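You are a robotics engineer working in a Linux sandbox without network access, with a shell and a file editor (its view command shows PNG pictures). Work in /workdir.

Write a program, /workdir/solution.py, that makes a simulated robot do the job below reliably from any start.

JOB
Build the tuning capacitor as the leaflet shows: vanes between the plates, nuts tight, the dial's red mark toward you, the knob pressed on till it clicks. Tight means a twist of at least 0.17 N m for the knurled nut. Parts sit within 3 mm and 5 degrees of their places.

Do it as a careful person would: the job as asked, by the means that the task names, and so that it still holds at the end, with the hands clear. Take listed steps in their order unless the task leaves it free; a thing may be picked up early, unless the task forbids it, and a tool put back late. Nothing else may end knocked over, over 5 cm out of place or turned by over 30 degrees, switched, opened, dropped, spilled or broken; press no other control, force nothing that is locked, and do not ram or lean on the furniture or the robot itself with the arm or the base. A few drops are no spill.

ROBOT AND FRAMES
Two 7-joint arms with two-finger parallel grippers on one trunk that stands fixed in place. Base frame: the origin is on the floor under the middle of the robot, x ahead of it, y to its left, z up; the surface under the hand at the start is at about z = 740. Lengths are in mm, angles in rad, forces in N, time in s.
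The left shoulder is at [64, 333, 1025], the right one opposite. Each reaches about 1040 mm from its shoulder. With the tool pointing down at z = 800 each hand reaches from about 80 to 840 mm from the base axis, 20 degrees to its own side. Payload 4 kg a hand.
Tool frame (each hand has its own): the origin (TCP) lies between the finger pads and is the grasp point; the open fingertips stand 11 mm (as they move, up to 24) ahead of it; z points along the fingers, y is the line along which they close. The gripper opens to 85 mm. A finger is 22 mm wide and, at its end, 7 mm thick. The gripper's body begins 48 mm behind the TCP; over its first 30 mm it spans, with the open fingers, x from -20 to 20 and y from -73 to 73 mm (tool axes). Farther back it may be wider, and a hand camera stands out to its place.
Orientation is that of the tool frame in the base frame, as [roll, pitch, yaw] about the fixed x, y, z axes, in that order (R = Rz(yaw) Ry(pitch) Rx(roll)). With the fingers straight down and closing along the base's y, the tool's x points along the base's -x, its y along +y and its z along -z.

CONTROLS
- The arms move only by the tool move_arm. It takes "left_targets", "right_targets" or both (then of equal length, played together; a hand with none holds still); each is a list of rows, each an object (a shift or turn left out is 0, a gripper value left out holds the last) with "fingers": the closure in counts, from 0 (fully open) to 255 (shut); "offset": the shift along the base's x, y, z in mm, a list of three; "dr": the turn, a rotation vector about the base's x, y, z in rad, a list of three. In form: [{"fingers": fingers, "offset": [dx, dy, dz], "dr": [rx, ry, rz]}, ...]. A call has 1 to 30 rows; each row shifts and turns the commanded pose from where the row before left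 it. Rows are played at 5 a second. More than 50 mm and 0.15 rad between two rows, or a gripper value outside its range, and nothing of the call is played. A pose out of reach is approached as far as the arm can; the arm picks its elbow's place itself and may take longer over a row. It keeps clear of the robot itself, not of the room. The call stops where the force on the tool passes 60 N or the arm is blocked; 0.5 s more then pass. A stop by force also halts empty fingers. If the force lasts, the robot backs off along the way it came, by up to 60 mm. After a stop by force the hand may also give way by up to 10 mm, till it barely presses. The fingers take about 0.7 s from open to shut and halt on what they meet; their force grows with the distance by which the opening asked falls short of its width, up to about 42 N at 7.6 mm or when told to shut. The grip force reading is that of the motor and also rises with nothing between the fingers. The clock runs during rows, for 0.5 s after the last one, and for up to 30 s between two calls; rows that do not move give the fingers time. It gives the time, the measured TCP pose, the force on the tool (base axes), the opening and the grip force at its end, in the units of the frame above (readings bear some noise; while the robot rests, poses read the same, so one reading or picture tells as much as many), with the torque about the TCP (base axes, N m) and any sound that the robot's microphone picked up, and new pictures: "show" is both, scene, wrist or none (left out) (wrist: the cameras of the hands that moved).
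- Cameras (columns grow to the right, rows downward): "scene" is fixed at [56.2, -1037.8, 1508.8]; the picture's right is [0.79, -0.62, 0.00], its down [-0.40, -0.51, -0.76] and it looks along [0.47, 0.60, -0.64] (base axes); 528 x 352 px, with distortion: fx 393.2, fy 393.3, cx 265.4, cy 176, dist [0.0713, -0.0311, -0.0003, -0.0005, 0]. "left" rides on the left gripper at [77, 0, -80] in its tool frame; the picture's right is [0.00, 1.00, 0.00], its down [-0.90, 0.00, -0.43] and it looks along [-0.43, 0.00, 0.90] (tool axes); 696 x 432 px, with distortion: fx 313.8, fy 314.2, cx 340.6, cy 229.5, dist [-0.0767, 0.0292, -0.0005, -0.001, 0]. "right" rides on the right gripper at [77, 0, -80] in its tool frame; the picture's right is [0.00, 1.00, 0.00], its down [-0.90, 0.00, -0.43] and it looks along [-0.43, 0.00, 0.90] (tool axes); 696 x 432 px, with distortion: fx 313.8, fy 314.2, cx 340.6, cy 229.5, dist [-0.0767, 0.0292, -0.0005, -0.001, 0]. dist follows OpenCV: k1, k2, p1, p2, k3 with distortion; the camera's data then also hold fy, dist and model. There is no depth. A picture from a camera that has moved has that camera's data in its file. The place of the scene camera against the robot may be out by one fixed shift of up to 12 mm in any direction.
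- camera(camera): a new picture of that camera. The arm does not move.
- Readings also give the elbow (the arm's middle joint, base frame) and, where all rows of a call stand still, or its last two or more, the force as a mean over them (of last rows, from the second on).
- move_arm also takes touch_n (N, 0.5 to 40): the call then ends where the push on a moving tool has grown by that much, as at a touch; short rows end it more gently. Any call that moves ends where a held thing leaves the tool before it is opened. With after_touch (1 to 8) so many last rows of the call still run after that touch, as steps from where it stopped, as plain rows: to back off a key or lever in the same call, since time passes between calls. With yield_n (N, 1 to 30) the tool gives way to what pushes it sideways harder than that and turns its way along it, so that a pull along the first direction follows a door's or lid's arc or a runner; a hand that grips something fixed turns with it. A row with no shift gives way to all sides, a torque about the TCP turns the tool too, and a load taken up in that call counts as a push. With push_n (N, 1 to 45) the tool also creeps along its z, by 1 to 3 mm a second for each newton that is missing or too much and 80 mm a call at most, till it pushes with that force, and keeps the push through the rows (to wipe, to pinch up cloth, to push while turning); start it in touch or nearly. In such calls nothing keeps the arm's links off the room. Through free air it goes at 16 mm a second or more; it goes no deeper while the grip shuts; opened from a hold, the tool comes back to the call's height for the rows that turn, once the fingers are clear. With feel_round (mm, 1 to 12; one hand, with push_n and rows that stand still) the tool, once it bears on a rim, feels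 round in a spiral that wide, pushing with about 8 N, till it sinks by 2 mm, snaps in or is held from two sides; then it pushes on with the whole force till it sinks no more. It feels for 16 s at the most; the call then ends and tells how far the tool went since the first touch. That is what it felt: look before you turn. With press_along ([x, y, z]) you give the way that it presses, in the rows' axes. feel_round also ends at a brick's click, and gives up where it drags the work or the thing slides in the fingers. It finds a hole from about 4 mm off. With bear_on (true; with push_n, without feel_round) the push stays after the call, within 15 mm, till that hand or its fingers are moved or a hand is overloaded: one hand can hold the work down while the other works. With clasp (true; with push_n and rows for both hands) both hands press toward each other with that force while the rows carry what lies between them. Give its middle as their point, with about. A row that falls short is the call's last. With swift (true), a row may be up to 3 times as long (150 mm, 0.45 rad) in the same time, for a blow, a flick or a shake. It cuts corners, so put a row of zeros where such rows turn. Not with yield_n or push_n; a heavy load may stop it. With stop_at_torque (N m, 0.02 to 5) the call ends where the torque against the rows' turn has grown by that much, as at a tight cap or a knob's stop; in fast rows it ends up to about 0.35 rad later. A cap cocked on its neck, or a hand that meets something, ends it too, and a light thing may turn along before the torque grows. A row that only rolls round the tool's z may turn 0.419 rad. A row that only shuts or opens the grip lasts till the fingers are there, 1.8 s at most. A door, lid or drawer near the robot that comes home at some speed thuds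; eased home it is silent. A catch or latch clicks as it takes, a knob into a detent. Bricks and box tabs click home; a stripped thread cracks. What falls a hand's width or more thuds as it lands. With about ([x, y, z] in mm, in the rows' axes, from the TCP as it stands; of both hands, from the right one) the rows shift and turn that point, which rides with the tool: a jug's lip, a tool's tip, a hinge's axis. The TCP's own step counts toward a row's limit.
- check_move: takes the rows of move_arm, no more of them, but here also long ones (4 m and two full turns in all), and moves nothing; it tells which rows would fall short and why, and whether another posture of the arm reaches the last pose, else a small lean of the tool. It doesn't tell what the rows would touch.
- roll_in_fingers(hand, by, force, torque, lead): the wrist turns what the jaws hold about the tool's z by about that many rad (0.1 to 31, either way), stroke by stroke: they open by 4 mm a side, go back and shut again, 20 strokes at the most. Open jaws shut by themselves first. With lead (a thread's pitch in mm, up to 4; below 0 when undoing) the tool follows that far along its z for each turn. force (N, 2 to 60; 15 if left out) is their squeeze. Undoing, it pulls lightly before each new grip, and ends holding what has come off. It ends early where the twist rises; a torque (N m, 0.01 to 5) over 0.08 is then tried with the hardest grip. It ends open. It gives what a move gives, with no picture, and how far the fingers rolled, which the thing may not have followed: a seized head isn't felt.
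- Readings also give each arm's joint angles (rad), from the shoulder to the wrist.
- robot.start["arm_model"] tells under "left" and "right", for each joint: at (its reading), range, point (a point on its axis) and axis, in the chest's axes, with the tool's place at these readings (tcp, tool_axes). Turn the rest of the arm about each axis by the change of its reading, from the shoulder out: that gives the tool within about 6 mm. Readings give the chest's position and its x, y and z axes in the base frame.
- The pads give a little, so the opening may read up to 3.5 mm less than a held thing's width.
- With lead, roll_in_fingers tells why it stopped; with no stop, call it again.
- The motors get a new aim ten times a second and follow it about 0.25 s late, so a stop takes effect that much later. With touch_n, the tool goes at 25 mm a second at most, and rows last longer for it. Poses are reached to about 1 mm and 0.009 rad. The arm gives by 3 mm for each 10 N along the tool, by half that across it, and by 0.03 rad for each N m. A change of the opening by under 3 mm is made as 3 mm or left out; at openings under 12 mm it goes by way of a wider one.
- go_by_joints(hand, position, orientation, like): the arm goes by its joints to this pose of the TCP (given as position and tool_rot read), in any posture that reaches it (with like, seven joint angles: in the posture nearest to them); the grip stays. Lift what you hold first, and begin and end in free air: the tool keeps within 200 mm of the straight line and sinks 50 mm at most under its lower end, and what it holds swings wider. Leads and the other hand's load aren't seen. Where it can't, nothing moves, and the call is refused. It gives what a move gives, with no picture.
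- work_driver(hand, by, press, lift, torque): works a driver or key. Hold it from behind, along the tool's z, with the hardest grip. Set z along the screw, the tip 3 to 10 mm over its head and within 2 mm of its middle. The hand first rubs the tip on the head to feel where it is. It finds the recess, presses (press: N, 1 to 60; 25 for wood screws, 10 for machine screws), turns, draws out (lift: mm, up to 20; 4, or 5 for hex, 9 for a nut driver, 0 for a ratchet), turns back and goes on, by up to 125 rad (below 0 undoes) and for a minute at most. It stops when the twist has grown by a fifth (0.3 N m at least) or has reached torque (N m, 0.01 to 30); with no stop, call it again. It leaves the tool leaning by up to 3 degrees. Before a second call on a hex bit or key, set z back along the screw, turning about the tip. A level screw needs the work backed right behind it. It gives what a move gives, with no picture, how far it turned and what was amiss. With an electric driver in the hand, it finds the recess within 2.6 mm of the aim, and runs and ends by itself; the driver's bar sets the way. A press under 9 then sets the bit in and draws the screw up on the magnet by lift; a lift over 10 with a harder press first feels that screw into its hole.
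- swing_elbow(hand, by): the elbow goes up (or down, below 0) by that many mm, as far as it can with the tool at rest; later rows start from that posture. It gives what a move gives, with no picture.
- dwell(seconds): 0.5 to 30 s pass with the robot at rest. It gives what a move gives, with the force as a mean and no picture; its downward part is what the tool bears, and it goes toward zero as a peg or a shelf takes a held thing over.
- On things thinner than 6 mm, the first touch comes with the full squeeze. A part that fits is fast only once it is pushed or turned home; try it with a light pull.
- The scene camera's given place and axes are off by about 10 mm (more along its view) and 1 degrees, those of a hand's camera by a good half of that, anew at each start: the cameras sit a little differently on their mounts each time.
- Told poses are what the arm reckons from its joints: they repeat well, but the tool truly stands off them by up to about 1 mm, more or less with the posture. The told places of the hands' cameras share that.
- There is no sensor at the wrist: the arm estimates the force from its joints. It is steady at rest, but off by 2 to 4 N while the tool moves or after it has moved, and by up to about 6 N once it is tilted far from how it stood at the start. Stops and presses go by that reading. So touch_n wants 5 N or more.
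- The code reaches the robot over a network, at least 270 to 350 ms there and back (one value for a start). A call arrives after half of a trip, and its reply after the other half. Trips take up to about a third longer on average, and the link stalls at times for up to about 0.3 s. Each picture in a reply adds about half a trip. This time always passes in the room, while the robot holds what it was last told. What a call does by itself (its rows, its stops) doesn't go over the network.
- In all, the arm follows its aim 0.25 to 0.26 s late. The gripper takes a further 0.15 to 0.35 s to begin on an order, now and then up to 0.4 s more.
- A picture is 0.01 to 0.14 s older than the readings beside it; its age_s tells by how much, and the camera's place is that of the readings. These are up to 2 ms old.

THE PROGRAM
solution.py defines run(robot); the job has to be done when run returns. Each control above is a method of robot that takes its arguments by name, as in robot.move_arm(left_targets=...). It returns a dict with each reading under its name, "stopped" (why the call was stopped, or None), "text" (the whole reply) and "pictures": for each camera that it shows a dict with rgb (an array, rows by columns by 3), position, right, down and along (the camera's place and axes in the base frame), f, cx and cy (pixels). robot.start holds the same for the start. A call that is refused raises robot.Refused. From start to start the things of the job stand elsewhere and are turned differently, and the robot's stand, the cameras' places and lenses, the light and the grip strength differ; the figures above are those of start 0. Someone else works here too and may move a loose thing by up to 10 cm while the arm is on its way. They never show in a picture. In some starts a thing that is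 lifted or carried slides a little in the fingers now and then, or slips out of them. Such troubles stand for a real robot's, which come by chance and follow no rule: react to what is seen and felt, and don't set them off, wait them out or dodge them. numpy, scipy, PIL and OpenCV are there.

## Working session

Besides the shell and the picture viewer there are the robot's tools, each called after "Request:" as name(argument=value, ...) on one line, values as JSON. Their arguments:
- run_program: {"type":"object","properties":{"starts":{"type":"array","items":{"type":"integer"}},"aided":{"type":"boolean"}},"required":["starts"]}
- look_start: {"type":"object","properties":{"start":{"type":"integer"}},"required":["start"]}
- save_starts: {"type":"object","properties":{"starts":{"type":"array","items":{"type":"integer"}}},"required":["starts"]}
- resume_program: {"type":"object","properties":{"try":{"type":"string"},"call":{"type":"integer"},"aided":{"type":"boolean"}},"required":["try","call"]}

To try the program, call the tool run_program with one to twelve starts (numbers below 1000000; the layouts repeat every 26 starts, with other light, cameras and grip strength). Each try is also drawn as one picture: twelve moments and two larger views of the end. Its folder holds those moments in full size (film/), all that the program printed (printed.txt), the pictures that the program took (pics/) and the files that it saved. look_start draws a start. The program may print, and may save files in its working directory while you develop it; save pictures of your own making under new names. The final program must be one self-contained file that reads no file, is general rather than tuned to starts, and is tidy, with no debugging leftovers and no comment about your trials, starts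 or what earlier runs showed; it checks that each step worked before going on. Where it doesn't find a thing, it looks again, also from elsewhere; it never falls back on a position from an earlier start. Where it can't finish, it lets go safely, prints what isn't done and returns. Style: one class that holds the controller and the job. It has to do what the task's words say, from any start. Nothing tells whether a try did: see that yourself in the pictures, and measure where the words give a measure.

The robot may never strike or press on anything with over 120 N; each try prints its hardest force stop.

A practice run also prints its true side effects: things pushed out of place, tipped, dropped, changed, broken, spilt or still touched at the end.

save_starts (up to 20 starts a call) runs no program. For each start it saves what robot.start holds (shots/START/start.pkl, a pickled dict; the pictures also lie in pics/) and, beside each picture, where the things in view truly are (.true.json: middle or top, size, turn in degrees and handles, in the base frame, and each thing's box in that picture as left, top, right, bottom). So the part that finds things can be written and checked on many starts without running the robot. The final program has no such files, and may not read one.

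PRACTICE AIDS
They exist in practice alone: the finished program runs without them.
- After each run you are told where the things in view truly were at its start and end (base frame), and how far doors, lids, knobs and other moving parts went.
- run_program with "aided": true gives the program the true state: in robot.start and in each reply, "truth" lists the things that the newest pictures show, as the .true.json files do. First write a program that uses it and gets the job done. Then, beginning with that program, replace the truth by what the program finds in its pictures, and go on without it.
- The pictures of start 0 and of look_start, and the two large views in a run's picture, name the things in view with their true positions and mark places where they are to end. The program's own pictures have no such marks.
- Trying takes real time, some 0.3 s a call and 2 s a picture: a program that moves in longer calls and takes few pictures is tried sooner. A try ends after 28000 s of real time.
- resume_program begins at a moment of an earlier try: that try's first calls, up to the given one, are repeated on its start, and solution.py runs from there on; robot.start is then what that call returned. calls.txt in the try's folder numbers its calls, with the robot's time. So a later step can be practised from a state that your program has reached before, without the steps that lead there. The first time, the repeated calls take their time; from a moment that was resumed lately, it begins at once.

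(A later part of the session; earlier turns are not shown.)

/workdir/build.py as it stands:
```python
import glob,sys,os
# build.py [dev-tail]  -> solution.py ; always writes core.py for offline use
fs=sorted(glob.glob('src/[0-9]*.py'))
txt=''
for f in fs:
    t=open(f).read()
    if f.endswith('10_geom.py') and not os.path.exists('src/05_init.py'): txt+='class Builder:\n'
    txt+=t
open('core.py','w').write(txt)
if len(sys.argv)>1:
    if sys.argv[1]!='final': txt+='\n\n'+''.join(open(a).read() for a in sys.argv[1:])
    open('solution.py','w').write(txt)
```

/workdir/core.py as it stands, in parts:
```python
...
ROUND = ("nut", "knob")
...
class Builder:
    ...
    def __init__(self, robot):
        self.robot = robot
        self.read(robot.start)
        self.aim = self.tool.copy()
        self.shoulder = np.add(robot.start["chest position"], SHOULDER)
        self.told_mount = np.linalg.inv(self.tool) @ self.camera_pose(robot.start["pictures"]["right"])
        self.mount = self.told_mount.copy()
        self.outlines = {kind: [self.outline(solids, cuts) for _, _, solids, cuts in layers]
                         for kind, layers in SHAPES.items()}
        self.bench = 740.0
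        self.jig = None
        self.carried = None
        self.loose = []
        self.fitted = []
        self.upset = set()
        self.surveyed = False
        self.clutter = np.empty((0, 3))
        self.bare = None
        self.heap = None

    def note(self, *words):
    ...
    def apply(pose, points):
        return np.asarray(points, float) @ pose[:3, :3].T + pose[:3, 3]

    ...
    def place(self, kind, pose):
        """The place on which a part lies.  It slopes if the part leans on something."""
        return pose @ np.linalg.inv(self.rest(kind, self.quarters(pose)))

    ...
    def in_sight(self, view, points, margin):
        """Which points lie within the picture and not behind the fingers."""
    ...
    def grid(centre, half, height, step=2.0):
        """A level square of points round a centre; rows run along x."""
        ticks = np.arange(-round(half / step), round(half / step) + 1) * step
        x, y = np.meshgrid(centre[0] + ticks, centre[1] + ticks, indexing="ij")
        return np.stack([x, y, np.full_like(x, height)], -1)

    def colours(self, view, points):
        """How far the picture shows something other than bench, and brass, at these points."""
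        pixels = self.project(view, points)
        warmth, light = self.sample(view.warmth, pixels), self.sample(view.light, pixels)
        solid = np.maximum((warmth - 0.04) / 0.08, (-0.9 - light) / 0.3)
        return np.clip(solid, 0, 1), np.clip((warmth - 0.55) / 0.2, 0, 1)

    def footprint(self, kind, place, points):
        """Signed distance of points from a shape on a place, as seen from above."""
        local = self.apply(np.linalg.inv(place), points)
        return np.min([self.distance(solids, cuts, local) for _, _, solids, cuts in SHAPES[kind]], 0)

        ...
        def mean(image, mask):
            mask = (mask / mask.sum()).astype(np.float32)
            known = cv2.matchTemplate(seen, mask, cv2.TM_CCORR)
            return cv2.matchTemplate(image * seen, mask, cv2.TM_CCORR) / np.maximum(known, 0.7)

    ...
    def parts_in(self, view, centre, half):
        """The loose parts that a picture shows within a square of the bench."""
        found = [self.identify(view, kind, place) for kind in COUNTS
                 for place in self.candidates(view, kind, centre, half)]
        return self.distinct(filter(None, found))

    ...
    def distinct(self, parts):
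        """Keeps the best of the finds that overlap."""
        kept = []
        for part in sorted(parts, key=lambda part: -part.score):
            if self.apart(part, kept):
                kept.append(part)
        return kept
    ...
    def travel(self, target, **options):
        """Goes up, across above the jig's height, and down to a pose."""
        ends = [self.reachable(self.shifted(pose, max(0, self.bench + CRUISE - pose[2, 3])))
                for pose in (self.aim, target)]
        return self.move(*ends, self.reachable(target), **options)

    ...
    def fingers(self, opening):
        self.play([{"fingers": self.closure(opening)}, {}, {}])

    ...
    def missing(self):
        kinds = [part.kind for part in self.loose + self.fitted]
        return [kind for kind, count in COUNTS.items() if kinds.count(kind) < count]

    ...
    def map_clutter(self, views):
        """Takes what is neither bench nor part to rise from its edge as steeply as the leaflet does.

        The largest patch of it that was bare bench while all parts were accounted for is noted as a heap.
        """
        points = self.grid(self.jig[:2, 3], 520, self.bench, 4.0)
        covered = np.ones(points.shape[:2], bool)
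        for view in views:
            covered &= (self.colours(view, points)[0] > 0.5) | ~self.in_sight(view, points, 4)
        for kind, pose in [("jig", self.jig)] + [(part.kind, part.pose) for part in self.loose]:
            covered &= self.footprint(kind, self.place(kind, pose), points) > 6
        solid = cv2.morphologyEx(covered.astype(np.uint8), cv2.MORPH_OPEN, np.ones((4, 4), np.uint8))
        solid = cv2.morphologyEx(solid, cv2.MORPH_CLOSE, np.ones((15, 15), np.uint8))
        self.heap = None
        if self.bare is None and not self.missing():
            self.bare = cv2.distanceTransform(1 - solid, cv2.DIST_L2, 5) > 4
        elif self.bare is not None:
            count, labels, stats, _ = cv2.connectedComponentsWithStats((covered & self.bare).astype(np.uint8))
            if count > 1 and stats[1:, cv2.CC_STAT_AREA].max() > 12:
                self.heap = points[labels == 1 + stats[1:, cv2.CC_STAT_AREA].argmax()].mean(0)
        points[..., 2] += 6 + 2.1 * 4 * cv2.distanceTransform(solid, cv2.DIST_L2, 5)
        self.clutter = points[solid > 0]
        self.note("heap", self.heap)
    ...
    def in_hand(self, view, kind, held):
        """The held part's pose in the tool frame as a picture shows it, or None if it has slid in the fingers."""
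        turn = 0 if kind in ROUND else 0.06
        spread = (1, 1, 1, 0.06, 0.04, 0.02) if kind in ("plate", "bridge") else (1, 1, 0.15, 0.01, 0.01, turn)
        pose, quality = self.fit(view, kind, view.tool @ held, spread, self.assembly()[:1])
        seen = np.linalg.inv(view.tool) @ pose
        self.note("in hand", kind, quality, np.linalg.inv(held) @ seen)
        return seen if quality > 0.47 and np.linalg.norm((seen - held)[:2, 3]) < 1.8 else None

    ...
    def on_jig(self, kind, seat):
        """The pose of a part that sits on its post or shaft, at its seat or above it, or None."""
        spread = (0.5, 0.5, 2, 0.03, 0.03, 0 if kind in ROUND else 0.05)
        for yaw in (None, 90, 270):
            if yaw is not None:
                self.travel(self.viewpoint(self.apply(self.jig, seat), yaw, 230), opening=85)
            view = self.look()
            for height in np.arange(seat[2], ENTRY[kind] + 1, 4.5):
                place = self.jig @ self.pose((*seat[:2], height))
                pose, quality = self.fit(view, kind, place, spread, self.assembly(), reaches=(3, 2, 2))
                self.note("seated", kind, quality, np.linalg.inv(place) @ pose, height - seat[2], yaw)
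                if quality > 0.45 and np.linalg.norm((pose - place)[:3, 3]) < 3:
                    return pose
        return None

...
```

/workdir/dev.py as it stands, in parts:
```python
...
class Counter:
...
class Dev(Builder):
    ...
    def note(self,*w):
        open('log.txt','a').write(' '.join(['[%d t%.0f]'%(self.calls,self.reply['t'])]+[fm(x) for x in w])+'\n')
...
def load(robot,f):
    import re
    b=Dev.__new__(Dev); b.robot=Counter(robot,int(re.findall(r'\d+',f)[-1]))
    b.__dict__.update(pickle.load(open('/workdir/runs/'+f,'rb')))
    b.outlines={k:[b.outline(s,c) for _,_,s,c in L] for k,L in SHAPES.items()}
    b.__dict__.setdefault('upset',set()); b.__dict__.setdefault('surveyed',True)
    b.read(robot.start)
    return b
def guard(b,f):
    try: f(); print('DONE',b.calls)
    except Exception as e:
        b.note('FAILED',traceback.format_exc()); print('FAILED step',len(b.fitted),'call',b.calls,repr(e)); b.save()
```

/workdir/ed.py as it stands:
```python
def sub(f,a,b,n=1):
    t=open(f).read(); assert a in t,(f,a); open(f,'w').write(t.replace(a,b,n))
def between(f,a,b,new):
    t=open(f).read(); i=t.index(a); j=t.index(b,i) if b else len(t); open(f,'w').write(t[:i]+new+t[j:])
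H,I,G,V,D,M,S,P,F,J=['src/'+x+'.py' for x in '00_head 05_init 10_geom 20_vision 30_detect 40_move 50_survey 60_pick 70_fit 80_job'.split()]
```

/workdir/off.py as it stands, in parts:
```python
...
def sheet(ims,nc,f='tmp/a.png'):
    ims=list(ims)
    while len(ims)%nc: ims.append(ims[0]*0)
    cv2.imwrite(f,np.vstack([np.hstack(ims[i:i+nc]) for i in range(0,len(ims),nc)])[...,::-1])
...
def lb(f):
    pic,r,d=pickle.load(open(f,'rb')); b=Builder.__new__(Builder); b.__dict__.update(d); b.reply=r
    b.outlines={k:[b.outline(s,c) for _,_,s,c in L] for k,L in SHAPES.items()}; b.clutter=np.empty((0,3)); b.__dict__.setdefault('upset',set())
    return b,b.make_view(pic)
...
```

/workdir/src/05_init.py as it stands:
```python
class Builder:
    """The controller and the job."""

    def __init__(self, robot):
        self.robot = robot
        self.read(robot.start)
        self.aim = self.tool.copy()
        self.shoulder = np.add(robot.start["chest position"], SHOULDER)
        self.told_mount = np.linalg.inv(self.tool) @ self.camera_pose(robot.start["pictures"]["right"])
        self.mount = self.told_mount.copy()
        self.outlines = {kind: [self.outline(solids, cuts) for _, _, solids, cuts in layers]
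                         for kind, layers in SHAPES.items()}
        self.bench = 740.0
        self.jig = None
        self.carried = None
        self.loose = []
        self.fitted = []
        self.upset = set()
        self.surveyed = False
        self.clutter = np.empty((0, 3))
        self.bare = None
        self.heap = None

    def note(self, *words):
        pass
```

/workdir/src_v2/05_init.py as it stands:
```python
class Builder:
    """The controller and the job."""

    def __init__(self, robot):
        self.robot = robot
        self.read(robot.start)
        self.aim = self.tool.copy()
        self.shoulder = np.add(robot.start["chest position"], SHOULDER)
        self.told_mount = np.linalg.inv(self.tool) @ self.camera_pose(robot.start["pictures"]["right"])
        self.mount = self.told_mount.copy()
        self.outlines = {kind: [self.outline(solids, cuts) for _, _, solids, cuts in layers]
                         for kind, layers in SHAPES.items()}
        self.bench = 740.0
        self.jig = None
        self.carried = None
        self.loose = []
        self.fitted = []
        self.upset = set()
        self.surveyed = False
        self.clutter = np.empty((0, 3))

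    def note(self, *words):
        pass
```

View /workdir/tmp/a.png

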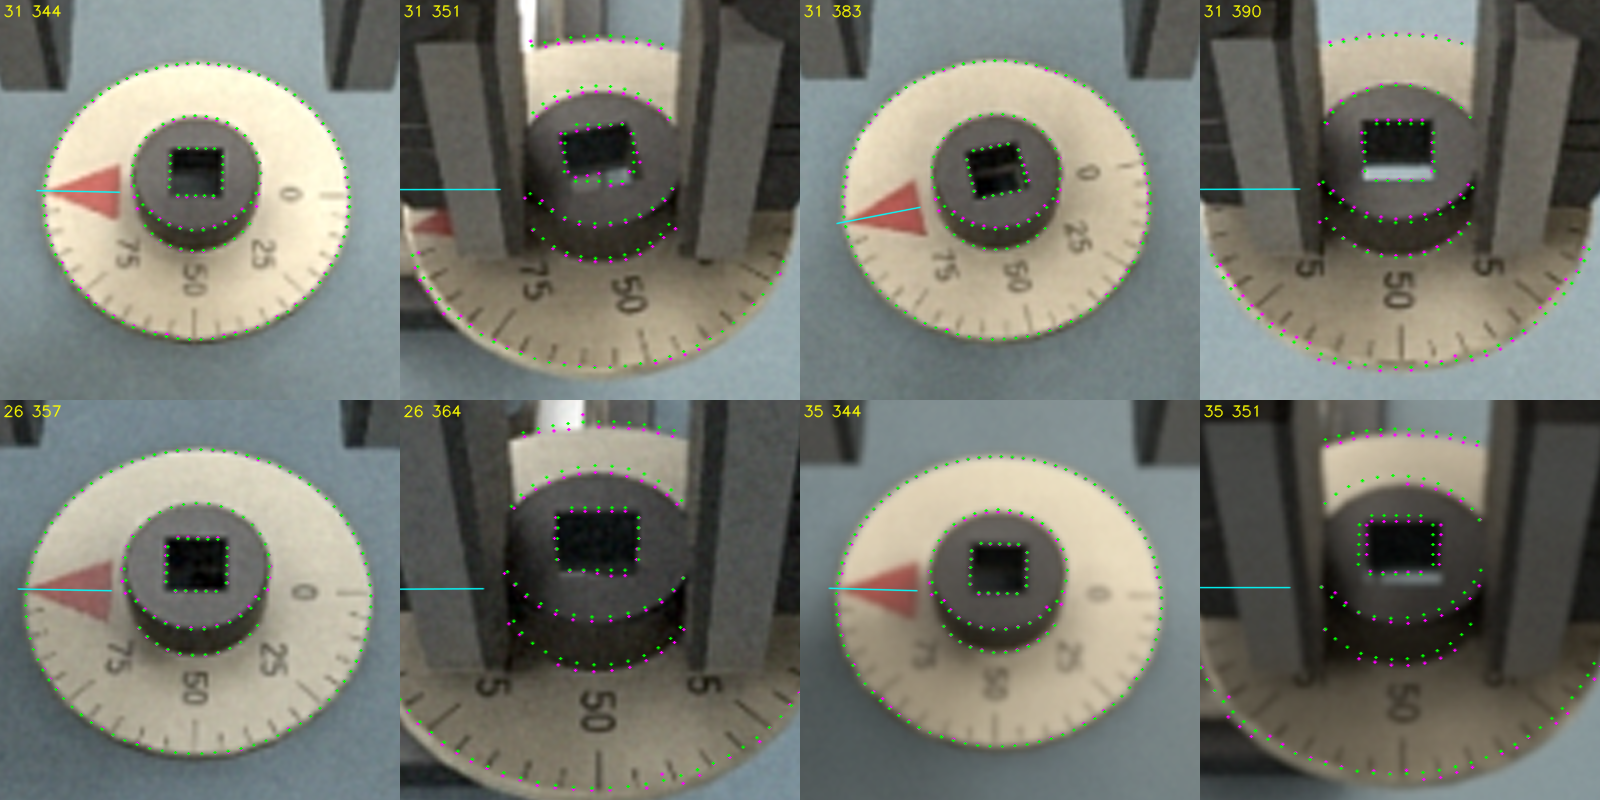

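```bash
cd /workdir && cat > t24.py <<'E'
from off import *
import sys,re
ims=[]
for a in sys.argv[1:]:
    d,n,k=a.split(':'); n=int(n); k=int(k)
    fs=[f for f in sorted(glob.glob('runs/'+d+'/v*.pkl')) if int(f[-7:-4])<=n][-k:]
    views=[lb(f)[1] for f in fs]; b,v=lb(fs[-1])
    b.loose=b.distinct(b.loose+b.parts_in(v,b.apply(v.tool@b.mount,(0,0,330)),280))
    if getattr(b,'bare',None) is None:
        g=sorted(glob.glob('runs/024_start%d/state*.pkl'%(26+int(d.split('start')[1])%26)))[-1]; b.bare=pickle.load(open(g,'rb'))['bare']
    P=b.grid(b.jig[:2,3],520,b.bench,4.); cov=np.ones(P.shape[:2],bool); cnt=np.zeros(P.shape[:2])
    for w in views:
        s=b.in_sight(w,P,4); cov&=(b.colours(w,P)[0]>.5)|~s; cnt+=s
    c0=cov.copy()
    for kind,pose in [('jig',b.jig)]+[(p.kind,p.pose) for p in b.loose]: cov&=b.footprint(kind,b.place(kind,pose),P)>6
    im=np.zeros(P.shape[:2]+(3,),np.uint8); im[b.bare]=(40,40,90); im[c0]=(120,120,120); im[cov&b.bare]=(255,0,0)
    b.map_clutter(views)
    _,lab,st,cen=cv2.connectedComponentsWithStats((cov&b.bare).astype(np.uint8))
    print(a,b.missing(),b.heap,[(int(s[4]),P[int(c[1]),int(c[0]),:2].round().tolist()) for s,c in zip(st[1:],cen[1:]) if s[4]>5])
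    ims.append(cv2.resize(im[::-1,::-1],None,fx=2,fy=2,interpolation=cv2.INTER_NEAREST))
sheet(ims,3)
E
grep -h 'survey' runs/022_start6/log.txt | cut -c1-100; python3 t24.py 024_start26:227:4 024_start28:236:4 024_start30:290:4
```

```text
[183 t390] survey 4 () 16 ((knob 1 1.78 [670.55 -742.88 739.74 0.00 -0.00 38.82]) (plate 2 1.77 [707
[213 t489] survey 4 () 16 ((plate 2 1.81 [707.42 -325.00 739.69 0.00 0.00 172.11]) (nut 2 1.74 [404.
[273 t740] survey 10 (plate nut) 15 ((knob 1 1.48 [360.66 -552.91 739.78 0.00 -0.00 -107.89]))
024_start26:227:4 [] [949.72960095  -5.85637352 739.45202446] [(14, [546.0, -456.0]), (6, [590.0, -60.0]), (7, [858.0, -728.0]), (28, [950.0, -8.0])]
024_start28:236:4 [] [ 547.50889111 -405.12543051  739.65487893] [(14, [545.0, -406.0])]
024_start30:290:4 [] [ 596.33457994 -404.53045223  739.47482086] [(24, [594.0, -407.0])]
```

View /workdir/tmp/a.png

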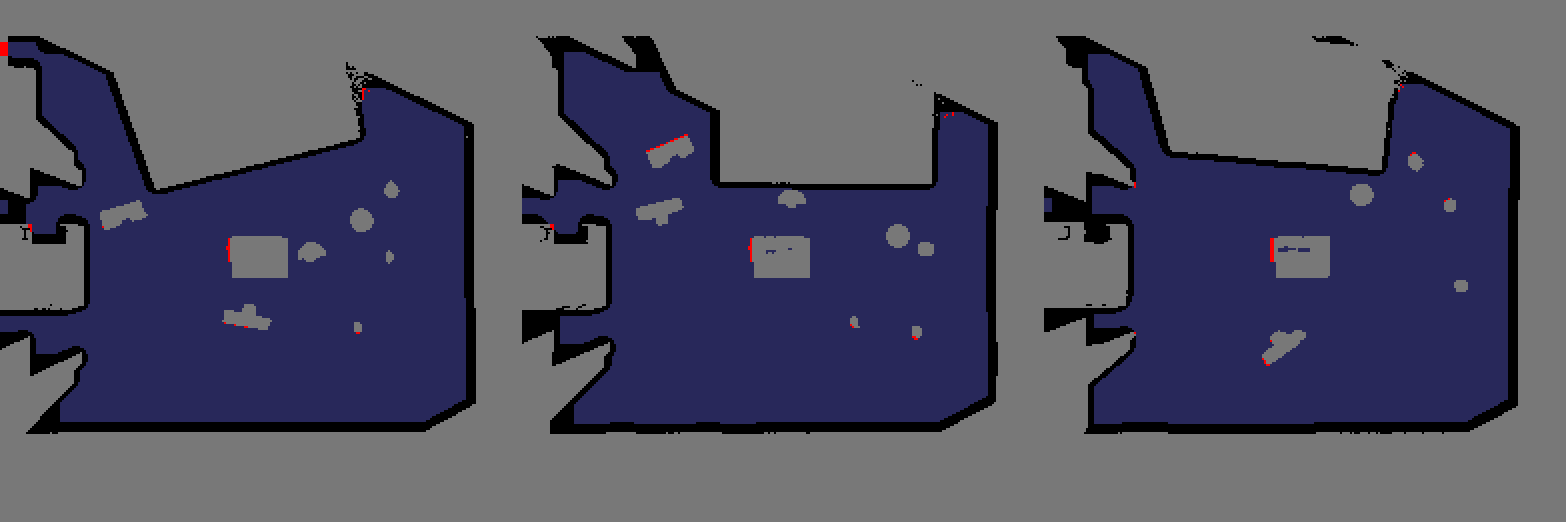

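```bash
cd /workdir && cat > tmp/e3.py <<'E'
from ed import *
between(S,'        self.heap = None\n        if self.bare','        points[..., 2] += 6','''        if self.bare is None and not self.missing():
            self.bare = ((cv2.distanceTransform(1 - solid, cv2.DIST_L2, 5) > 4)
                         & (np.linalg.norm(points - self.jig[:3, 3], axis=2) < 420))
        if self.bare is not None:
            new = cv2.morphologyEx((covered & self.bare).astype(np.uint8), cv2.MORPH_OPEN, np.ones((3, 3), np.uint8))
            count, labels, stats, _ = cv2.connectedComponentsWithStats(new)
            self.heap = points[labels == 1 + stats[1:, cv2.CC_STAT_AREA].argmax()].mean(0) if count > 1 else None
''')
sub(F,'turn = 0 if kind in ROUND else 0.06','turn = 0.06 * (kind == "vane")')
sub(F,'''                if quality > 0.45 and np.linalg.norm((pose - place)[:3, 3]) < 3:''','''                if quality > 0.45 and np.linalg.norm((pose - place)[:2, 3]) < 2.5 and -4.5 < (pose - place)[2, 3] < 3:''')
E
python3 tmp/e3.py; python3 build.py; cat tail_t.py tmp/cfg.py; ls runs/022_start6/*.pkl | tail -5; tail -5 runs/022_start6/calls.txt; head -3 runs/022_start6/calls.txt; ls runs/019_start6 | grep state; tail -4 runs/022_start6/log.txt | cut -c1-300
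```

```text
def right_all(b,kinds):
    b.upset=set(kinds); b.survey()
    for kind in kinds:
        n=0
        while n<14:
            n+=1
            bad=[p for p in b.loose if p.kind==kind and p.pose[2,2]<.99]
            if not bad: break
            try:
                part=b.approach(b.plan(bad[0]))
                if part is None or part.pose[2,2]>.99: continue
                if b.quarters(part.pose) and b.tip_over(part):
                    q=b.approach(b.plan(part)); b.note('AFTER',kind,q and b.quarters(q.pose)); continue
                g=b.plan(part)
                if np.linalg.norm((g.tool-b.aim)[:2,3])>20 or (g.tool[:3,0]@b.aim[:3,0])<.85: continue
                if b.take(g): b.set_down()
            except LookupError:
                b.note('LOST'); b.survey()
    b.save()
def run(robot):
    b=load(robot,STATE)
    guard(b,lambda:right_all(b,KINDS))
STATE='019_start6/state175.pkl'; KINDS=['knob','nut','plate']
runs/022_start6/v265.pkl
runs/022_start6/v267.pkl
runs/022_start6/v269.pkl
runs/022_start6/v271.pkl
runs/022_start6/v273.pkl
269 716.6 s move_arm
270 725.1 s move_arm
271 726.1 s move_arm
272 738.4 s move_arm
273 739.5 s move_arm
1 1.9 s move_arm
2 2.9 s move_arm
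3 5.7 s move_arm
state175.pkl
[251 t610] tipping place 6.49 [394.65 -559.31 739.77 0.00 0.00 70.94]
[253 t638]    > stopped in row 19: TOUCH () F (-1.00 2.60 5.20) w 0.00 at [358.60 -547.60 38.93]
[253 t638] LOST
[273 t740] survey 10 (plate nut) 15 ((knob 1 1.48 [360.66 -552.91 739.78 0.00 -0.00 -107.89]))
```

```bash
cd /workdir && cat > tail_d.py <<'E'
class Drop(Dev):
    def thread(self,kind,held,seat,wary):
        n=len(self.fitted)
        if not hasattr(self,'rng'):
            self.rng=np.random.default_rng(int(self.robot.start['pictures']['right']['rgb'].sum())%100000)
            self.drops=set(self.rng.choice(11,3,replace=False))|set(11+self.rng.choice(5,2,replace=False))
        if n in self.drops:
            self.drops.discard(n); r=self.rng; u=r.random()
            near=[p for p in self.loose if np.linalg.norm((p.pose-self.jig)[:2,3])<230]
            a=np.arctan2(*(self.tool-self.jig)[1::-1,3]); 
            if u<.55 and near: at=near[r.integers(len(near))].pose[:2,3]+r.normal(0,10,2); how='part'
            else: at=self.jig[:2,3]+r.uniform(70,120)*np.array([np.cos(a),np.sin(a)]); how='jig'
            T=self.aim.copy(); T[:2,3]=at-(self.aim@held)[:2,3]+self.aim[:2,3]; T[2,3]=self.bench+152
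            self.travel(T); self.note('DROP',kind,how,at); self.fingers(85)
        return super().thread(kind,held,seat,wary)
def run(robot):
    b=Drop(Counter(robot))
    guard(b,b.work)
E
sed -i 's/^    try: f(); print/    try: f(); b.save(); print/' dev.py; python3 build.py dev.py tail_d.py; python3 -c "import solution"
```

```text
(no output)
```

Request:
run_program(starts=[38,39,40,41,42,43,44,45])

```text
start 38: the program ran to its end; ended at 1436 s after 604 calls; force stops 0; side effects: none; picture: runs/025_start38/film.png
truly, at the start (base frame, mm): stator plate middle [416.0, -373.0, 745.0], turned -87.0 degrees; rotor vane middle [445.0, -574.0, 745.0], turned -116.0 degrees; stator plate middle [429.0, -249.0, 745.0], turned -116.0 degrees; rotor vane middle [463.0, -653.0, 745.0], turned -104.0 degrees; stator plate middle [512.0, -316.0, 745.0], turned -107.0 degrees; rotor vane middle [436.0, -475.0, 745.0], turned -59.0 degrees; stator plate middle [547.0, -200.0, 745.0], turned 80.0 degrees; rotor vane middle [542.0, -607.0, 745.0], turned -105.0 degrees; stator plate middle [654.0, -362.0, 745.0], turned -32.0 degrees; rotor vane middle [664.0, -570.0, 745.0], turned -124.0 degrees; stator plate middle [671.0, -228.0, 745.0], turned -109.0 degrees; ceramic bridge middle [325.0, -485.0, 746.0], turned 115.0 degrees; tuning dial middle [575.0, -698.0, 745.0], turned -42.0 degrees; knurled nut middle [545.0, -792.0, 748.0], turned 103.0 degrees; knurled nut middle [393.0, -691.0, 748.0], turned 120.0 degrees; tuning knob middle [673.0, -643.0, 749.0], turned 165.0 degrees
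truly, at the end (base frame, mm): stator plate middle [543.0, -470.0, 761.0], turned -90.0 degrees; rotor vane middle [534.0, -470.0, 781.0], turned -91.0 degrees; stator plate middle [543.0, -470.0, 788.0], turned -90.0 degrees; rotor vane middle [534.0, -470.0, 799.0], turned -90.0 degrees; stator plate middle [543.0, -469.0, 779.0], turned -90.0 degrees; rotor vane middle [534.0, -470.0, 772.0], turned -90.0 degrees; stator plate middle [543.0, -470.0, 797.0], turned -90.0 degrees; rotor vane middle [679.0, -665.0, 757.0], turned -118.0 degrees; stator plate middle [544.0, -470.0, 770.0], turned -90.0 degrees; rotor vane middle [534.0, -470.0, 790.0], turned -90.0 degrees; stator plate middle [671.0, -228.0, 745.0], turned -109.0 degrees; ceramic bridge middle [325.0, -485.0, 746.0], turned 115.0 degrees; tuning dial middle [575.0, -698.0, 745.0], turned -42.0 degrees; knurled nut middle [545.0, -792.0, 748.0], turned 103.0 degrees; knurled nut middle [393.0, -691.0, 748.0], turned 120.0 degrees; tuning knob middle [703.0, -657.0, 749.0], turned -176.0 degrees
Not finished: no vane could be found and picked up. Still to be fitted: vane, plate, bridge, nut, nut, dial, knob.
DONE 604

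start 39: the program ran to its end; ended at 2170 s after 620 calls; force stops 0; side effects: none; picture: runs/025_start39/film.png
truly, at the start (base frame, mm): stator plate middle [481.0, -332.0, 745.0], turned -102.0 degrees; rotor vane middle [449.0, -580.0, 745.0], turned -107.0 degrees; stator plate middle [405.0, -274.0, 745.0], turned -69.0 degrees; rotor vane middle [530.0, -622.0, 745.0], turned -83.0 degrees; stator plate middle [568.0, -344.0, 745.0], turned -83.0 degrees; rotor vane middle [591.0, -578.0, 745.0], turned -80.0 degrees; stator plate middle [527.0, -190.0, 745.0], turned -80.0 degrees; rotor vane middle [594.0, -652.0, 745.0], turned -98.0 degrees; stator plate middle [668.0, -366.0, 745.0], turned -91.0 degrees; rotor vane middle [666.0, -582.0, 745.0], turned -96.0 degrees; stator plate middle [663.0, -237.0, 745.0], turned -57.0 degrees; ceramic bridge middle [458.0, -477.0, 746.0], turned -103.0 degrees; tuning dial middle [684.0, -683.0, 745.0], turned 0.0 degrees; knurled nut middle [468.0, -681.0, 748.0], turned 79.0 degrees; knurled nut middle [524.0, -740.0, 748.0], turned 127.0 degrees; tuning knob middle [601.0, -739.0, 749.0], turned 67.0 degrees
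truly, at the end (base frame, mm): stator plate middle [593.0, -470.0, 779.0], turned -90.0 degrees; rotor vane middle [584.0, -470.0, 790.0], turned -90.0 degrees; stator plate middle [388.0, -231.0, 745.0], turned -70.0 degrees; rotor vane middle [584.0, -470.0, 781.0], turned -90.0 degrees; stator plate middle [593.0, -470.0, 761.0], turned -90.0 degrees; rotor vane middle [584.0, -470.0, 772.0], turned -90.0 degrees; stator plate middle [593.0, -470.0, 797.0], turned -89.0 degrees; rotor vane middle [584.0, -470.0, 799.0], turned -90.0 degrees; stator plate middle [593.0, -470.0, 770.0], turned -90.0 degrees; rotor vane middle [429.0, -583.0, 744.0], turned 145.0 degrees; stator plate middle [593.0, -470.0, 788.0], turned -90.0 degrees; ceramic bridge middle [458.0, -477.0, 746.0], turned -103.0 degrees; tuning dial middle [684.0, -683.0, 745.0], turned 0.0 degrees; knurled nut middle [468.0, -681.0, 748.0], turned 79.0 degrees; knurled nut middle [524.0, -740.0, 748.0], turned 127.0 degrees; tuning knob middle [601.0, -739.0, 749.0], turned 67.0 degrees
Not finished: no vane could be found and picked up. Still to be fitted: vane, plate, bridge, nut, nut, dial, knob.
DONE 620

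start 40: the program ran to its end; ended at 1260 s after 447 calls; force stops 0; side effects: none; picture: runs/025_start40/film.png
truly, at the start (base frame, mm): stator plate middle [458.0, -348.0, 745.0], turned -101.0 degrees; rotor vane middle [471.0, -594.0, 745.0], turned -83.0 degrees; stator plate middle [491.0, -194.0, 745.0], turned -110.0 degrees; rotor vane middle [506.0, -716.0, 745.0], turned -97.0 degrees; stator plate middle [570.0, -341.0, 745.0], turned -63.0 degrees; rotor vane middle [686.0, -498.0, 745.0], turned -100.0 degrees; stator plate middle [598.0, -217.0, 745.0], turned -97.0 degrees; rotor vane middle [584.0, -660.0, 745.0], turned 19.0 degrees; stator plate middle [671.0, -352.0, 745.0], turned 173.0 degrees; rotor vane middle [580.0, -584.0, 745.0], turned 99.0 degrees; stator plate middle [673.0, -218.0, 745.0], turned -90.0 degrees; ceramic bridge middle [451.0, -493.0, 746.0], turned 40.0 degrees; tuning dial middle [659.0, -596.0, 745.0], turned 4.0 degrees; knurled nut middle [432.0, -682.0, 748.0], turned 72.0 degrees; knurled nut middle [565.0, -741.0, 748.0], turned 95.0 degrees; tuning knob middle [640.0, -750.0, 749.0], turned 108.0 degrees
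truly, at the end (base frame, mm): stator plate middle [593.0, -470.0, 779.0], turned -90.0 degrees; rotor vane middle [583.0, -470.0, 799.0], turned -90.0 degrees; stator plate middle [593.0, -470.0, 797.0], turned -90.0 degrees; rotor vane middle [584.0, -470.0, 790.0], turned -90.0 degrees; stator plate middle [532.0, -393.0, 744.0], turned 5.0 degrees; rotor vane middle [583.0, -470.0, 772.0], turned -91.0 degrees; stator plate middle [593.0, -470.0, 770.0], turned -91.0 degrees; rotor vane middle [649.0, -599.0, 754.0], turned 10.0 degrees; stator plate middle [593.0, -470.0, 761.0], turned -90.0 degrees; rotor vane middle [584.0, -470.0, 781.0], turned -89.0 degrees; stator plate middle [593.0, -470.0, 788.0], turned -90.0 degrees; ceramic bridge middle [451.0, -493.0, 746.0], turned 40.0 degrees; tuning dial middle [659.0, -596.0, 745.0], turned 4.0 degrees; knurled nut middle [432.0, -682.0, 748.0], turned 72.0 degrees; knurled nut middle [565.0, -741.0, 748.0], turned 95.0 degrees; tuning knob middle [640.0, -750.0, 749.0], turned 108.0 degrees
solution.py:414: RuntimeWarning: overflow encountered in multiply
  gaps = 2 * cv2.distanceTransform((~inside).astype(np.uint8), cv2.DIST_L2, 5)
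solution.py:388: RuntimeWarning: invalid value encountered in divide
  mask = (mask / mask.sum()).astype(np.float32)
Not finished: no vane could be found and picked up. Still to be fitted: vane, plate, bridge, nut, nut, dial, knob.
DONE 447

start 41: the program ran to its end; ended at 1479 s after 445 calls; force stops 0; side effects: none; picture: runs/025_start41/film.png
truly, at the start (base frame, mm): stator plate middle [424.0, -339.0, 745.0], turned -92.0 degrees; rotor vane middle [425.0, -551.0, 745.0], turned -85.0 degrees; stator plate middle [460.0, -187.0, 745.0], turned -104.0 degrees; rotor vane middle [464.0, -625.0, 745.0], turned -82.0 degrees; stator plate middle [499.0, -339.0, 745.0], turned -91.0 degrees; rotor vane middle [552.0, -583.0, 745.0], turned -85.0 degrees; stator plate middle [523.0, -196.0, 745.0], turned -93.0 degrees; rotor vane middle [526.0, -687.0, 745.0], turned -101.0 degrees; stator plate middle [599.0, -321.0, 745.0], turned -152.0 degrees; rotor vane middle [666.0, -589.0, 745.0], turned -98.0 degrees; stator plate middle [699.0, -239.0, 745.0], turned 15.0 degrees; ceramic bridge middle [636.0, -473.0, 746.0], turned -85.0 degrees; tuning dial middle [665.0, -693.0, 745.0], turned -3.0 degrees; knurled nut middle [473.0, -760.0, 748.0], turned -155.0 degrees; knurled nut middle [401.0, -650.0, 748.0], turned 83.0 degrees; tuning knob middle [560.0, -759.0, 749.0], turned 123.0 degrees
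truly, at the end (base frame, mm): stator plate middle [543.0, -470.0, 779.0], turned -90.0 degrees; rotor vane middle [491.0, -510.0, 757.0], turned -87.0 degrees; stator plate middle [460.0, -187.0, 745.0], turned -104.0 degrees; stator plate middle [543.0, -470.0, 761.0], turned -90.0 degrees; rotor vane middle [534.0, -470.0, 772.0], turned -90.0 degrees; stator plate middle [543.0, -470.0, 788.0], turned -90.0 degrees; stator plate middle [543.0, -470.0, 770.0], turned -90.0 degrees; rotor vane middle [379.0, -581.0, 744.0], turned 157.0 degrees; stator plate middle [699.0, -239.0, 745.0], turned 15.0 degrees; ceramic bridge middle [657.0, -410.0, 746.0], turned -86.0 degrees; tuning dial middle [665.0, -693.0, 745.0], turned -3.0 degrees; knurled nut middle [473.0, -760.0, 748.0], turned -155.0 degrees; knurled nut middle [401.0, -650.0, 748.0], turned 83.0 degrees; tuning knob middle [560.0, -759.0, 749.0], turned 123.0 degrees; white resistor plug middle [459.0, 12.0, 765.0], turned -90.0 degrees; orange blade fuse middle [515.0, 12.0, 763.0], turned -90.0 degrees
Not finished: no vane could be found and picked up. Still to be fitted: vane, plate, vane, plate, bridge, nut, nut, dial, knob.
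DONE 445

start 42: the program ran to its end; ended at 1442 s after 566 calls; force stops 0; side effects: none; picture: runs/025_start42/film.png
truly, at the start (base frame, mm): stator plate middle [513.0, -354.0, 745.0], turned -52.0 degrees; rotor vane middle [522.0, -550.0, 745.0], turned -108.0 degrees; stator plate middle [460.0, -238.0, 745.0], turned -82.0 degrees; rotor vane middle [500.0, -688.0, 745.0], turned -63.0 degrees; stator plate middle [645.0, -338.0, 745.0], turned -91.0 degrees; rotor vane middle [611.0, -590.0, 745.0], turned -64.0 degrees; stator plate middle [639.0, -206.0, 745.0], turned -112.0 degrees; rotor vane middle [565.0, -708.0, 745.0], turned -98.0 degrees; stator plate middle [732.0, -401.0, 745.0], turned -92.0 degrees; rotor vane middle [708.0, -595.0, 745.0], turned 148.0 degrees; stator plate middle [729.0, -201.0, 745.0], turned -91.0 degrees; ceramic bridge middle [499.0, -447.0, 746.0], turned -166.0 degrees; tuning dial middle [687.0, -687.0, 745.0], turned -1.0 degrees; knurled nut middle [437.0, -692.0, 748.0], turned -165.0 degrees; knurled nut middle [502.0, -621.0, 748.0], turned 89.0 degrees; tuning knob middle [698.0, -769.0, 749.0], turned 68.0 degrees
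truly, at the end (base frame, mm): stator plate middle [643.0, -470.0, 779.0], turned -90.0 degrees; rotor vane middle [634.0, -470.0, 772.0], turned -90.0 degrees; stator plate middle [643.0, -470.0, 797.0], turned -90.0 degrees; rotor vane middle [634.0, -470.0, 799.0], turned -90.0 degrees; stator plate middle [643.0, -470.0, 770.0], turned -90.0 degrees; rotor vane middle [637.0, -567.0, 744.0], turned -65.0 degrees; stator plate middle [643.0, -470.0, 788.0], turned -90.0 degrees; rotor vane middle [633.0, -470.0, 790.0], turned -90.0 degrees; stator plate middle [643.0, -470.0, 761.0], turned -90.0 degrees; rotor vane middle [633.0, -470.0, 781.0], turned -90.0 degrees; stator plate middle [729.0, -201.0, 745.0], turned -91.0 degrees; ceramic bridge middle [499.0, -447.0, 746.0], turned -166.0 degrees; tuning dial middle [687.0, -687.0, 745.0], turned -1.0 degrees; knurled nut middle [502.0, -621.0, 748.0], turned 89.0 degrees; tuning knob middle [698.0, -769.0, 749.0], turned 68.0 degrees; tuning capacitor leaflet middle [881.0, -464.0, 873.0], turned -86.0 degrees
Not finished: no vane could be found and picked up. Still to be fitted: vane, plate, bridge, nut, nut, dial, knob.
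DONE 566

start 43: the program ran to its end; ended at 1742 s after 607 calls; force stops 0; side effects: none; picture: runs/025_start43/film.png
truly, at the start (base frame, mm): stator plate middle [420.0, -347.0, 745.0], turned 141.0 degrees; rotor vane middle [393.0, -462.0, 745.0], turned -71.0 degrees; stator plate middle [434.0, -235.0, 745.0], turned -65.0 degrees; rotor vane middle [483.0, -635.0, 745.0], turned -91.0 degrees; stator plate middle [551.0, -337.0, 745.0], turned -100.0 degrees; rotor vane middle [434.0, -540.0, 745.0], turned -61.0 degrees; stator plate middle [523.0, -189.0, 745.0], turned -94.0 degrees; rotor vane middle [543.0, -644.0, 745.0], turned -82.0 degrees; stator plate middle [645.0, -332.0, 745.0], turned -104.0 degrees; rotor vane middle [607.0, -601.0, 745.0], turned -86.0 degrees; stator plate middle [642.0, -216.0, 745.0], turned -75.0 degrees; ceramic bridge middle [635.0, -493.0, 746.0], turned 60.0 degrees; tuning dial middle [635.0, -688.0, 745.0], turned -13.0 degrees; knurled nut middle [377.0, -663.0, 748.0], turned -1.0 degrees; knurled nut middle [425.0, -705.0, 748.0], turned 89.0 degrees; tuning knob middle [487.0, -749.0, 749.0], turned 86.0 degrees
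truly, at the end (base frame, mm): stator plate middle [543.0, -470.0, 769.0], turned -91.0 degrees; rotor vane middle [534.0, -470.0, 772.0], turned -90.0 degrees; stator plate middle [543.0, -470.0, 787.0], turned -90.0 degrees; rotor vane middle [533.0, -470.0, 781.0], turned -90.0 degrees; stator plate middle [543.0, -470.0, 760.0], turned -91.0 degrees; rotor vane middle [534.0, -470.0, 799.0], turned -90.0 degrees; stator plate middle [543.0, -470.0, 805.0], turned -90.0 degrees; rotor vane middle [534.0, -470.0, 790.0], turned -90.0 degrees; stator plate middle [543.0, -470.0, 778.0], turned -90.0 degrees; rotor vane middle [534.0, -470.0, 808.0], turned -90.0 degrees; stator plate middle [543.0, -470.0, 796.0], turned -90.0 degrees; ceramic bridge middle [535.0, -470.0, 815.0], turned -90.0 degrees; tuning dial middle [525.0, -470.0, 825.0], turned -89.0 degrees; knurled nut middle [543.0, -507.0, 829.0], turned 112.0 degrees; knurled nut middle [543.0, -433.0, 829.0], turned 142.0 degrees; tuning knob middle [525.0, -470.0, 840.0], turned 109.0 degrees
The capacitor is built.
DONE 607

start 44: the program ran to its end; ended at 1743 s after 574 calls; force stops 0; side effects: none; picture: runs/025_start44/film.png
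truly, at the start (base frame, mm): stator plate middle [458.0, -431.0, 745.0], turned -95.0 degrees; rotor vane middle [478.0, -566.0, 745.0], turned -104.0 degrees; stator plate middle [419.0, -241.0, 745.0], turned -110.0 degrees; rotor vane middle [527.0, -660.0, 745.0], turned -114.0 degrees; stator plate middle [545.0, -326.0, 745.0], turned -82.0 degrees; rotor vane middle [550.0, -580.0, 745.0], turned -92.0 degrees; stator plate middle [595.0, -186.0, 745.0], turned -81.0 degrees; rotor vane middle [591.0, -684.0, 745.0], turned -90.0 degrees; stator plate middle [686.0, -331.0, 745.0], turned -100.0 degrees; rotor vane middle [678.0, -572.0, 745.0], turned -75.0 degrees; stator plate middle [678.0, -209.0, 745.0], turned -66.0 degrees; ceramic bridge middle [688.0, -447.0, 746.0], turned -46.0 degrees; tuning dial middle [707.0, -658.0, 745.0], turned 141.0 degrees; knurled nut middle [427.0, -661.0, 748.0], turned 75.0 degrees; knurled nut middle [518.0, -784.0, 748.0], turned 170.0 degrees; tuning knob middle [583.0, -753.0, 749.0], turned 59.0 degrees
truly, at the end (base frame, mm): stator plate middle [593.0, -470.0, 760.0], turned -89.0 degrees; rotor vane middle [584.0, -469.0, 790.0], turned -90.0 degrees; stator plate middle [593.0, -470.0, 787.0], turned -90.0 degrees; stator plate middle [593.0, -470.0, 778.0], turned -90.0 degrees; rotor vane middle [584.0, -470.0, 772.0], turned -91.0 degrees; stator plate middle [593.0, -470.0, 805.0], turned -90.0 degrees; stator plate middle [593.0, -469.0, 769.0], turned -90.0 degrees; rotor vane middle [584.0, -470.0, 781.0], turned -90.0 degrees; stator plate middle [593.0, -470.0, 796.0], turned -90.0 degrees; ceramic bridge middle [585.0, -470.0, 815.0], turned -90.0 degrees; tuning dial middle [576.0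, -470.0, 825.0], turned -90.0 degrees; knurled nut middle [593.0, -507.0, 829.0], turned 154.0 degrees; knurled nut middle [593.0, -433.0, 829.0], turned -97.0 degrees; tuning knob middle [575.0, -470.0, 840.0], turned -80.0 degrees; white resistor plug middle [509.0, 12.0, 765.0], turned -90.0 degrees; signal lamp middle [509.0, -42.0, 768.0], turned -90.0 degrees
The capacitor is built.
DONE 574

start 45: the program ran to its end; ended at 1967 s after 664 calls; force stops 0; side effects: none; picture: runs/025_start45/film.png
truly, at the start (base frame, mm): stator plate middle [525.0, -335.0, 745.0], turned -78.0 degrees; rotor vane middle [486.0, -547.0, 745.0], turned -83.0 degrees; stator plate middle [403.0, -335.0, 745.0], turned -98.0 degrees; rotor vane middle [529.0, -648.0, 745.0], turned -111.0 degrees; stator plate middle [593.0, -329.0, 745.0], turned -88.0 degrees; rotor vane middle [690.0, -492.0, 745.0], turned -48.0 degrees; stator plate middle [488.0, -186.0, 745.0], turned -89.0 degrees; rotor vane middle [593.0, -660.0, 745.0], turned -94.0 degrees; stator plate middle [689.0, -381.0, 745.0], turned 34.0 degrees; rotor vane middle [666.0, -595.0, 745.0], turned -70.0 degrees; stator plate middle [584.0, -197.0, 745.0], turned -83.0 degrees; ceramic bridge middle [425.0, -449.0, 746.0], turned -140.0 degrees; tuning dial middle [669.0, -675.0, 745.0], turned 19.0 degrees; knurled nut middle [439.0, -656.0, 748.0], turned 92.0 degrees; knurled nut middle [571.0, -793.0, 748.0], turned 79.0 degrees; tuning knob middle [636.0, -751.0, 749.0], turned -124.0 degrees
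truly, at the end (base frame, mm): stator plate middle [593.0, -470.0, 769.0], turned -90.0 degrees; stator plate middle [593.0, -470.0, 787.0], turned -90.0 degrees; stator plate middle [593.0, -470.0, 760.0], turned -90.0 degrees; rotor vane middle [584.0, -470.0, 772.0], turned -93.0 degrees; stator plate middle [593.0, -470.0, 805.0], turned -90.0 degrees; stator plate middle [593.0, -470.0, 778.0], turned -90.0 degrees; rotor vane middle [583.0, -470.0, 808.0], turned -90.0 degrees; stator plate middle [593.0, -470.0, 796.0], turned -90.0 degrees; ceramic bridge middle [584.0, -470.0, 815.0], turned -90.0 degrees; tuning dial middle [575.0, -470.0, 825.0], turned -90.0 degrees; knurled nut middle [593.0, -507.0, 829.0], turned -168.0 degrees; knurled nut middle [593.0, -433.0, 829.0], turned 121.0 degrees; tuning knob middle [575.0, -470.0, 840.0], turned 97.0 degrees; tuning capacitor leaflet middle [855.0, -540.0, 873.0], turned -90.0 degrees; white resistor plug middle [509.0, 12.0, 765.0], turned -90.0 degrees; orange blade fuse middle [565.0, 12.0, 763.0], turned -90.0 degrees
The capacitor is built.
DONE 664
```

```bash
cd /workdir; cat > lg2.sh <<'E'
#!/bin/bash
python3 lg.py "$@" | grep -v 'in hand\|pressed\|snap\|heap None\|lowered\|aligned\|LOST\|seated\|tipping place\|left the tool' | sed -E 's/ \[([0-9]+) t[0-9]+\]/ #\1/; s/([0-9])\.[0-9]+ /\1 /g; s/stopped in row [0-9]+: //' | cut -c1-${W:-150}
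E
chmod +x lg2.sh; python3 lg.py 025_start39 | grep -v 'in hand\|heap None\|lowered\|aligned\|LOST\|seated' | cut -c1-170 | head -70
```

```text
===== 025_start39
 2 plate [76 t151] DROP plate part [476.7 -331.6]
 2 plate [97 t218] heap [492 -313.9 739.5]
 2 plate [97 t218] survey 10 (plate) 13 ((plate 0 1.2 [459.6 -326.8 743 -5.2 -4.6 -1.6]))
 2 plate [106 t245] set down plate [574.9 -309.6 739.5 0 0 -1] [-0.3 0 0.6 0 0 0]
 3 vane [137 t302] DROP vane jig [644.2 -563.4]
 3 vane [138 t304]    >  (heard: thud) F (-1.3 -1.6 1.4) w 84.7 at [643.5 -563.6 151.8]
 3 vane [146 t326] survey 4 () 13 ((vane 2 1.7 [684.3 -567 739.4 0 0 173.9]))
 8 plate [259 t522]    > stopped in row 4: the held thing left the tool () F (0.1 0.3 0.3) w 0 at [414.7 -267 151.3]
 8 plate [267 t542] survey 4 () 8 ((vane 2 1.7 [684.5 -566.9 739.4 0 0 173.8]))
 9 vane [290 t591] tip over vane 2 [684.4 -567.6 739.4 0 0 174.8] -inf
 9 vane [295 t599] tipping place -21.7 [424.9 -589.6 739.5 0 0 54.8]
 9 vane [297 t639] set down vane [424.9 -589.6 739.5 0 0 54.8] [-0.6 -1.5 -0.3 0.1 -0.1 0.1]
 9 vane [301 t645] tip over vane 2 [427.4 -590.2 739.3 0 0 49.5] -32.6
 9 vane [306 t654] tipping place -21.7 [424.9 -589.6 739.5 0 0 54.8]
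 9 vane [308 t691] set down vane [424.9 -589.6 739.5 0 0 54.8] [0 -0.5 0.1 -0.1 0.1 -0]
 9 vane [312 t698] tip over vane 2 [425.2 -590.7 739.4 0 0 55] -21.4
 9 vane [317 t707] tipping place -21.7 [424.9 -589.6 739.5 0 0 54.8]
 9 vane [319 t744] set down vane [424.9 -589.6 739.5 0 0 54.8] [0.1 -0.2 0.1 -0.1 -0.1 0.3]
 9 vane [323 t751] tip over vane 2 [424.9 -589.3 739.4 0 0 54.5] -21.9
 9 vane [328 t760] tipping place -21.7 [424.9 -589.6 739.5 0 0 54.8]
 9 vane [330 t797] set down vane [424.9 -589.6 739.5 0 0 54.8] [0 -0.4 -0.8 0 0 -0.1]
 9 vane [334 t804] tip over vane 2 [423.8 -590.8 739.3 0 0 54.7] -21.1
 9 vane [339 t813] tipping place -21.7 [424.9 -589.6 739.5 0 0 54.8]
 9 vane [341 t850] set down vane [424.9 -589.6 739.5 0 0 54.8] [-0.1 -0.4 0 0 -0.2 0]
 9 vane [345 t856] tip over vane 2 [426.4 -589.7 739.4 0 0 54.8] -22.0
 9 vane [350 t865] tipping place -21.7 [424.9 -589.6 739.5 0 0 54.8]
 9 vane [352 t902] set down vane [424.9 -589.6 739.5 0 0 54.8] [-0.5 0.1 -0.3 0.1 0 0.1]
 9 vane [356 t909] tip over vane 2 [425.1 -589.6 739.3 0 0 54.3] -21.9
 9 vane [361 t918] tipping place -21.7 [424.9 -589.6 739.5 0 0 54.8]
 9 vane [363 t955] set down vane [424.9 -589.6 739.5 0 0 54.8] [-0.9 -0.5 0 0 0 0]
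 9 vane [367 t962] tip over vane 2 [425.4 -590 739.4 0 0 55.1] -21.7
 9 vane [372 t971] tipping place -21.7 [424.9 -589.6 739.5 0 0 54.8]
 9 vane [374 t1008] set down vane [424.9 -589.6 739.5 0 0 54.8] [-0.2 0.2 -0.3 0 0 -0.2]
 9 vane [378 t1014] tip over vane 2 [425.4 -589.2 739.4 0 0 55] -21.9
 9 vane [383 t1023] tipping place -21.7 [424.9 -589.6 739.5 0 0 54.8]
 9 vane [385 t1060] set down vane [424.9 -589.6 739.5 0 0 54.8] [-0.1 -0.2 -0.3 -0.1 -0.1 0.2]
 9 vane [389 t1067] tip over vane 2 [424.9 -590.2 739.3 0 0 54.7] -21.6
 9 vane [394 t1075] tipping place -21.7 [424.9 -589.6 739.5 0 0 54.8]
 9 vane [396 t1112] set down vane [424.9 -589.6 739.5 0 0 54.8] [-0.2 0 -1.1 0 0 -0]
 9 vane [400 t1119] tip over vane 2 [424.2 -592.1 739.3 0 0 52.3] -19.9
 9 vane [405 t1128] tipping place -21.7 [424.9 -589.6 739.5 0 0 54.8]
 9 vane [407 t1164] set down vane [424.9 -589.6 739.5 0 0 54.8] [0 -0.4 -0.4 0 0.1 0]
 9 vane [411 t1171] tip over vane 2 [425.3 -590.2 739.3 0 0 54.8] -21.6
 9 vane [416 t1180] tipping place -21.7 [424.9 -589.6 739.5 0 0 54.8]
 9 vane [418 t1217] set down vane [424.9 -589.6 739.5 0 0 54.8] [-0.4 -0.2 0.4 0.2 0.1 -0.1]
 9 vane [422 t1224] tip over vane 2 [425.5 -589.6 739.3 0 0 54.6] -21.9
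 9 vane [427 t1232] tipping place -21.7 [424.9 -589.6 739.5 0 0 54.8]
 9 vane [429 t1269] set down vane [424.9 -589.6 739.5 0 0 54.8] [0 -0.3 -0.1 0 0 -0.1]
 9 vane [433 t1276] tip over vane 2 [425.1 -589.8 739.3 0 0 55.3] -21.6
 9 vane [438 t1285] tipping place -21.7 [424.9 -589.6 739.5 0 0 54.8]
 9 vane [440 t1321] set down vane [424.9 -589.6 739.5 0 0 54.8] [0 -0.3 -0.4 0 -0.2 0.1]
 9 vane [444 t1328] tip over vane 2 [425.6 -589.8 739.3 0 0 54.7] -21.8
 9 vane [449 t1337] tipping place -21.7 [424.9 -589.6 739.5 0 0 54.8]
 9 vane [451 t1374] set down vane [424.9 -589.6 739.5 0 0 54.8] [0 0.1 -0.5 0 0 0.1]
 9 vane [455 t1381] tip over vane 2 [425.6 -590 739.3 0 0 54.7] -21.8
 9 vane [460 t1390] tipping place -21.7 [424.9 -589.6 739.5 0 0 54.8]
 9 vane [462 t1427] set down vane [424.9 -589.6 739.5 0 0 54.8] [-0.3 -0.7 0 0 0 0.1]
 9 vane [466 t1434] tip over vane 2 [425.5 -589.7 739.3 0 0 55.3] -21.7
 9 vane [471 t1442] tipping place -21.7 [424.9 -589.6 739.5 0 0 54.8]
 9 vane [473 t1479] set down vane [424.9 -589.6 739.5 0 0 54.8] [0.2 -0.1 -0.7 0.4 0 0.4]
 9 vane [477 t1486] tip over vane 2 [425.6 -590 739.3 0 0 54.6] -21.8
 9 vane [482 t1494] tipping place -21.7 [424.9 -589.6 739.5 0 0 54.8]
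 9 vane [484 t1531] set down vane [424.9 -589.6 739.5 0 0 54.8] [0 -0.2 -0.2 0 0 -0.3]
 9 vane [488 t1538] tip over vane 2 [424.5 -589.7 739.3 0 0 54.9] -21.6
 9 vane [493 t1547] tipping place -21.7 [424.9 -589.6 739.5 0 0 54.8]
 9 vane [495 t1584] set down vane [424.9 -589.6 739.5 0 0 54.8] [0.5 -0.2 0.1 0 0 -0]
 9 vane [499 t1590] tip over vane 2 [424.7 -589.5 739.3 0 0 54.9] -21.7
 9 vane [504 t1599] tipping place -21.7 [424.9 -589.6 739.5 0 0 54.8]
 9 vane [506 t1636] set down vane [424.9 -589.6 739.5 0 0 54.8] [0.4 -0.3 -1.7 0.1 -0.1 -0]
```

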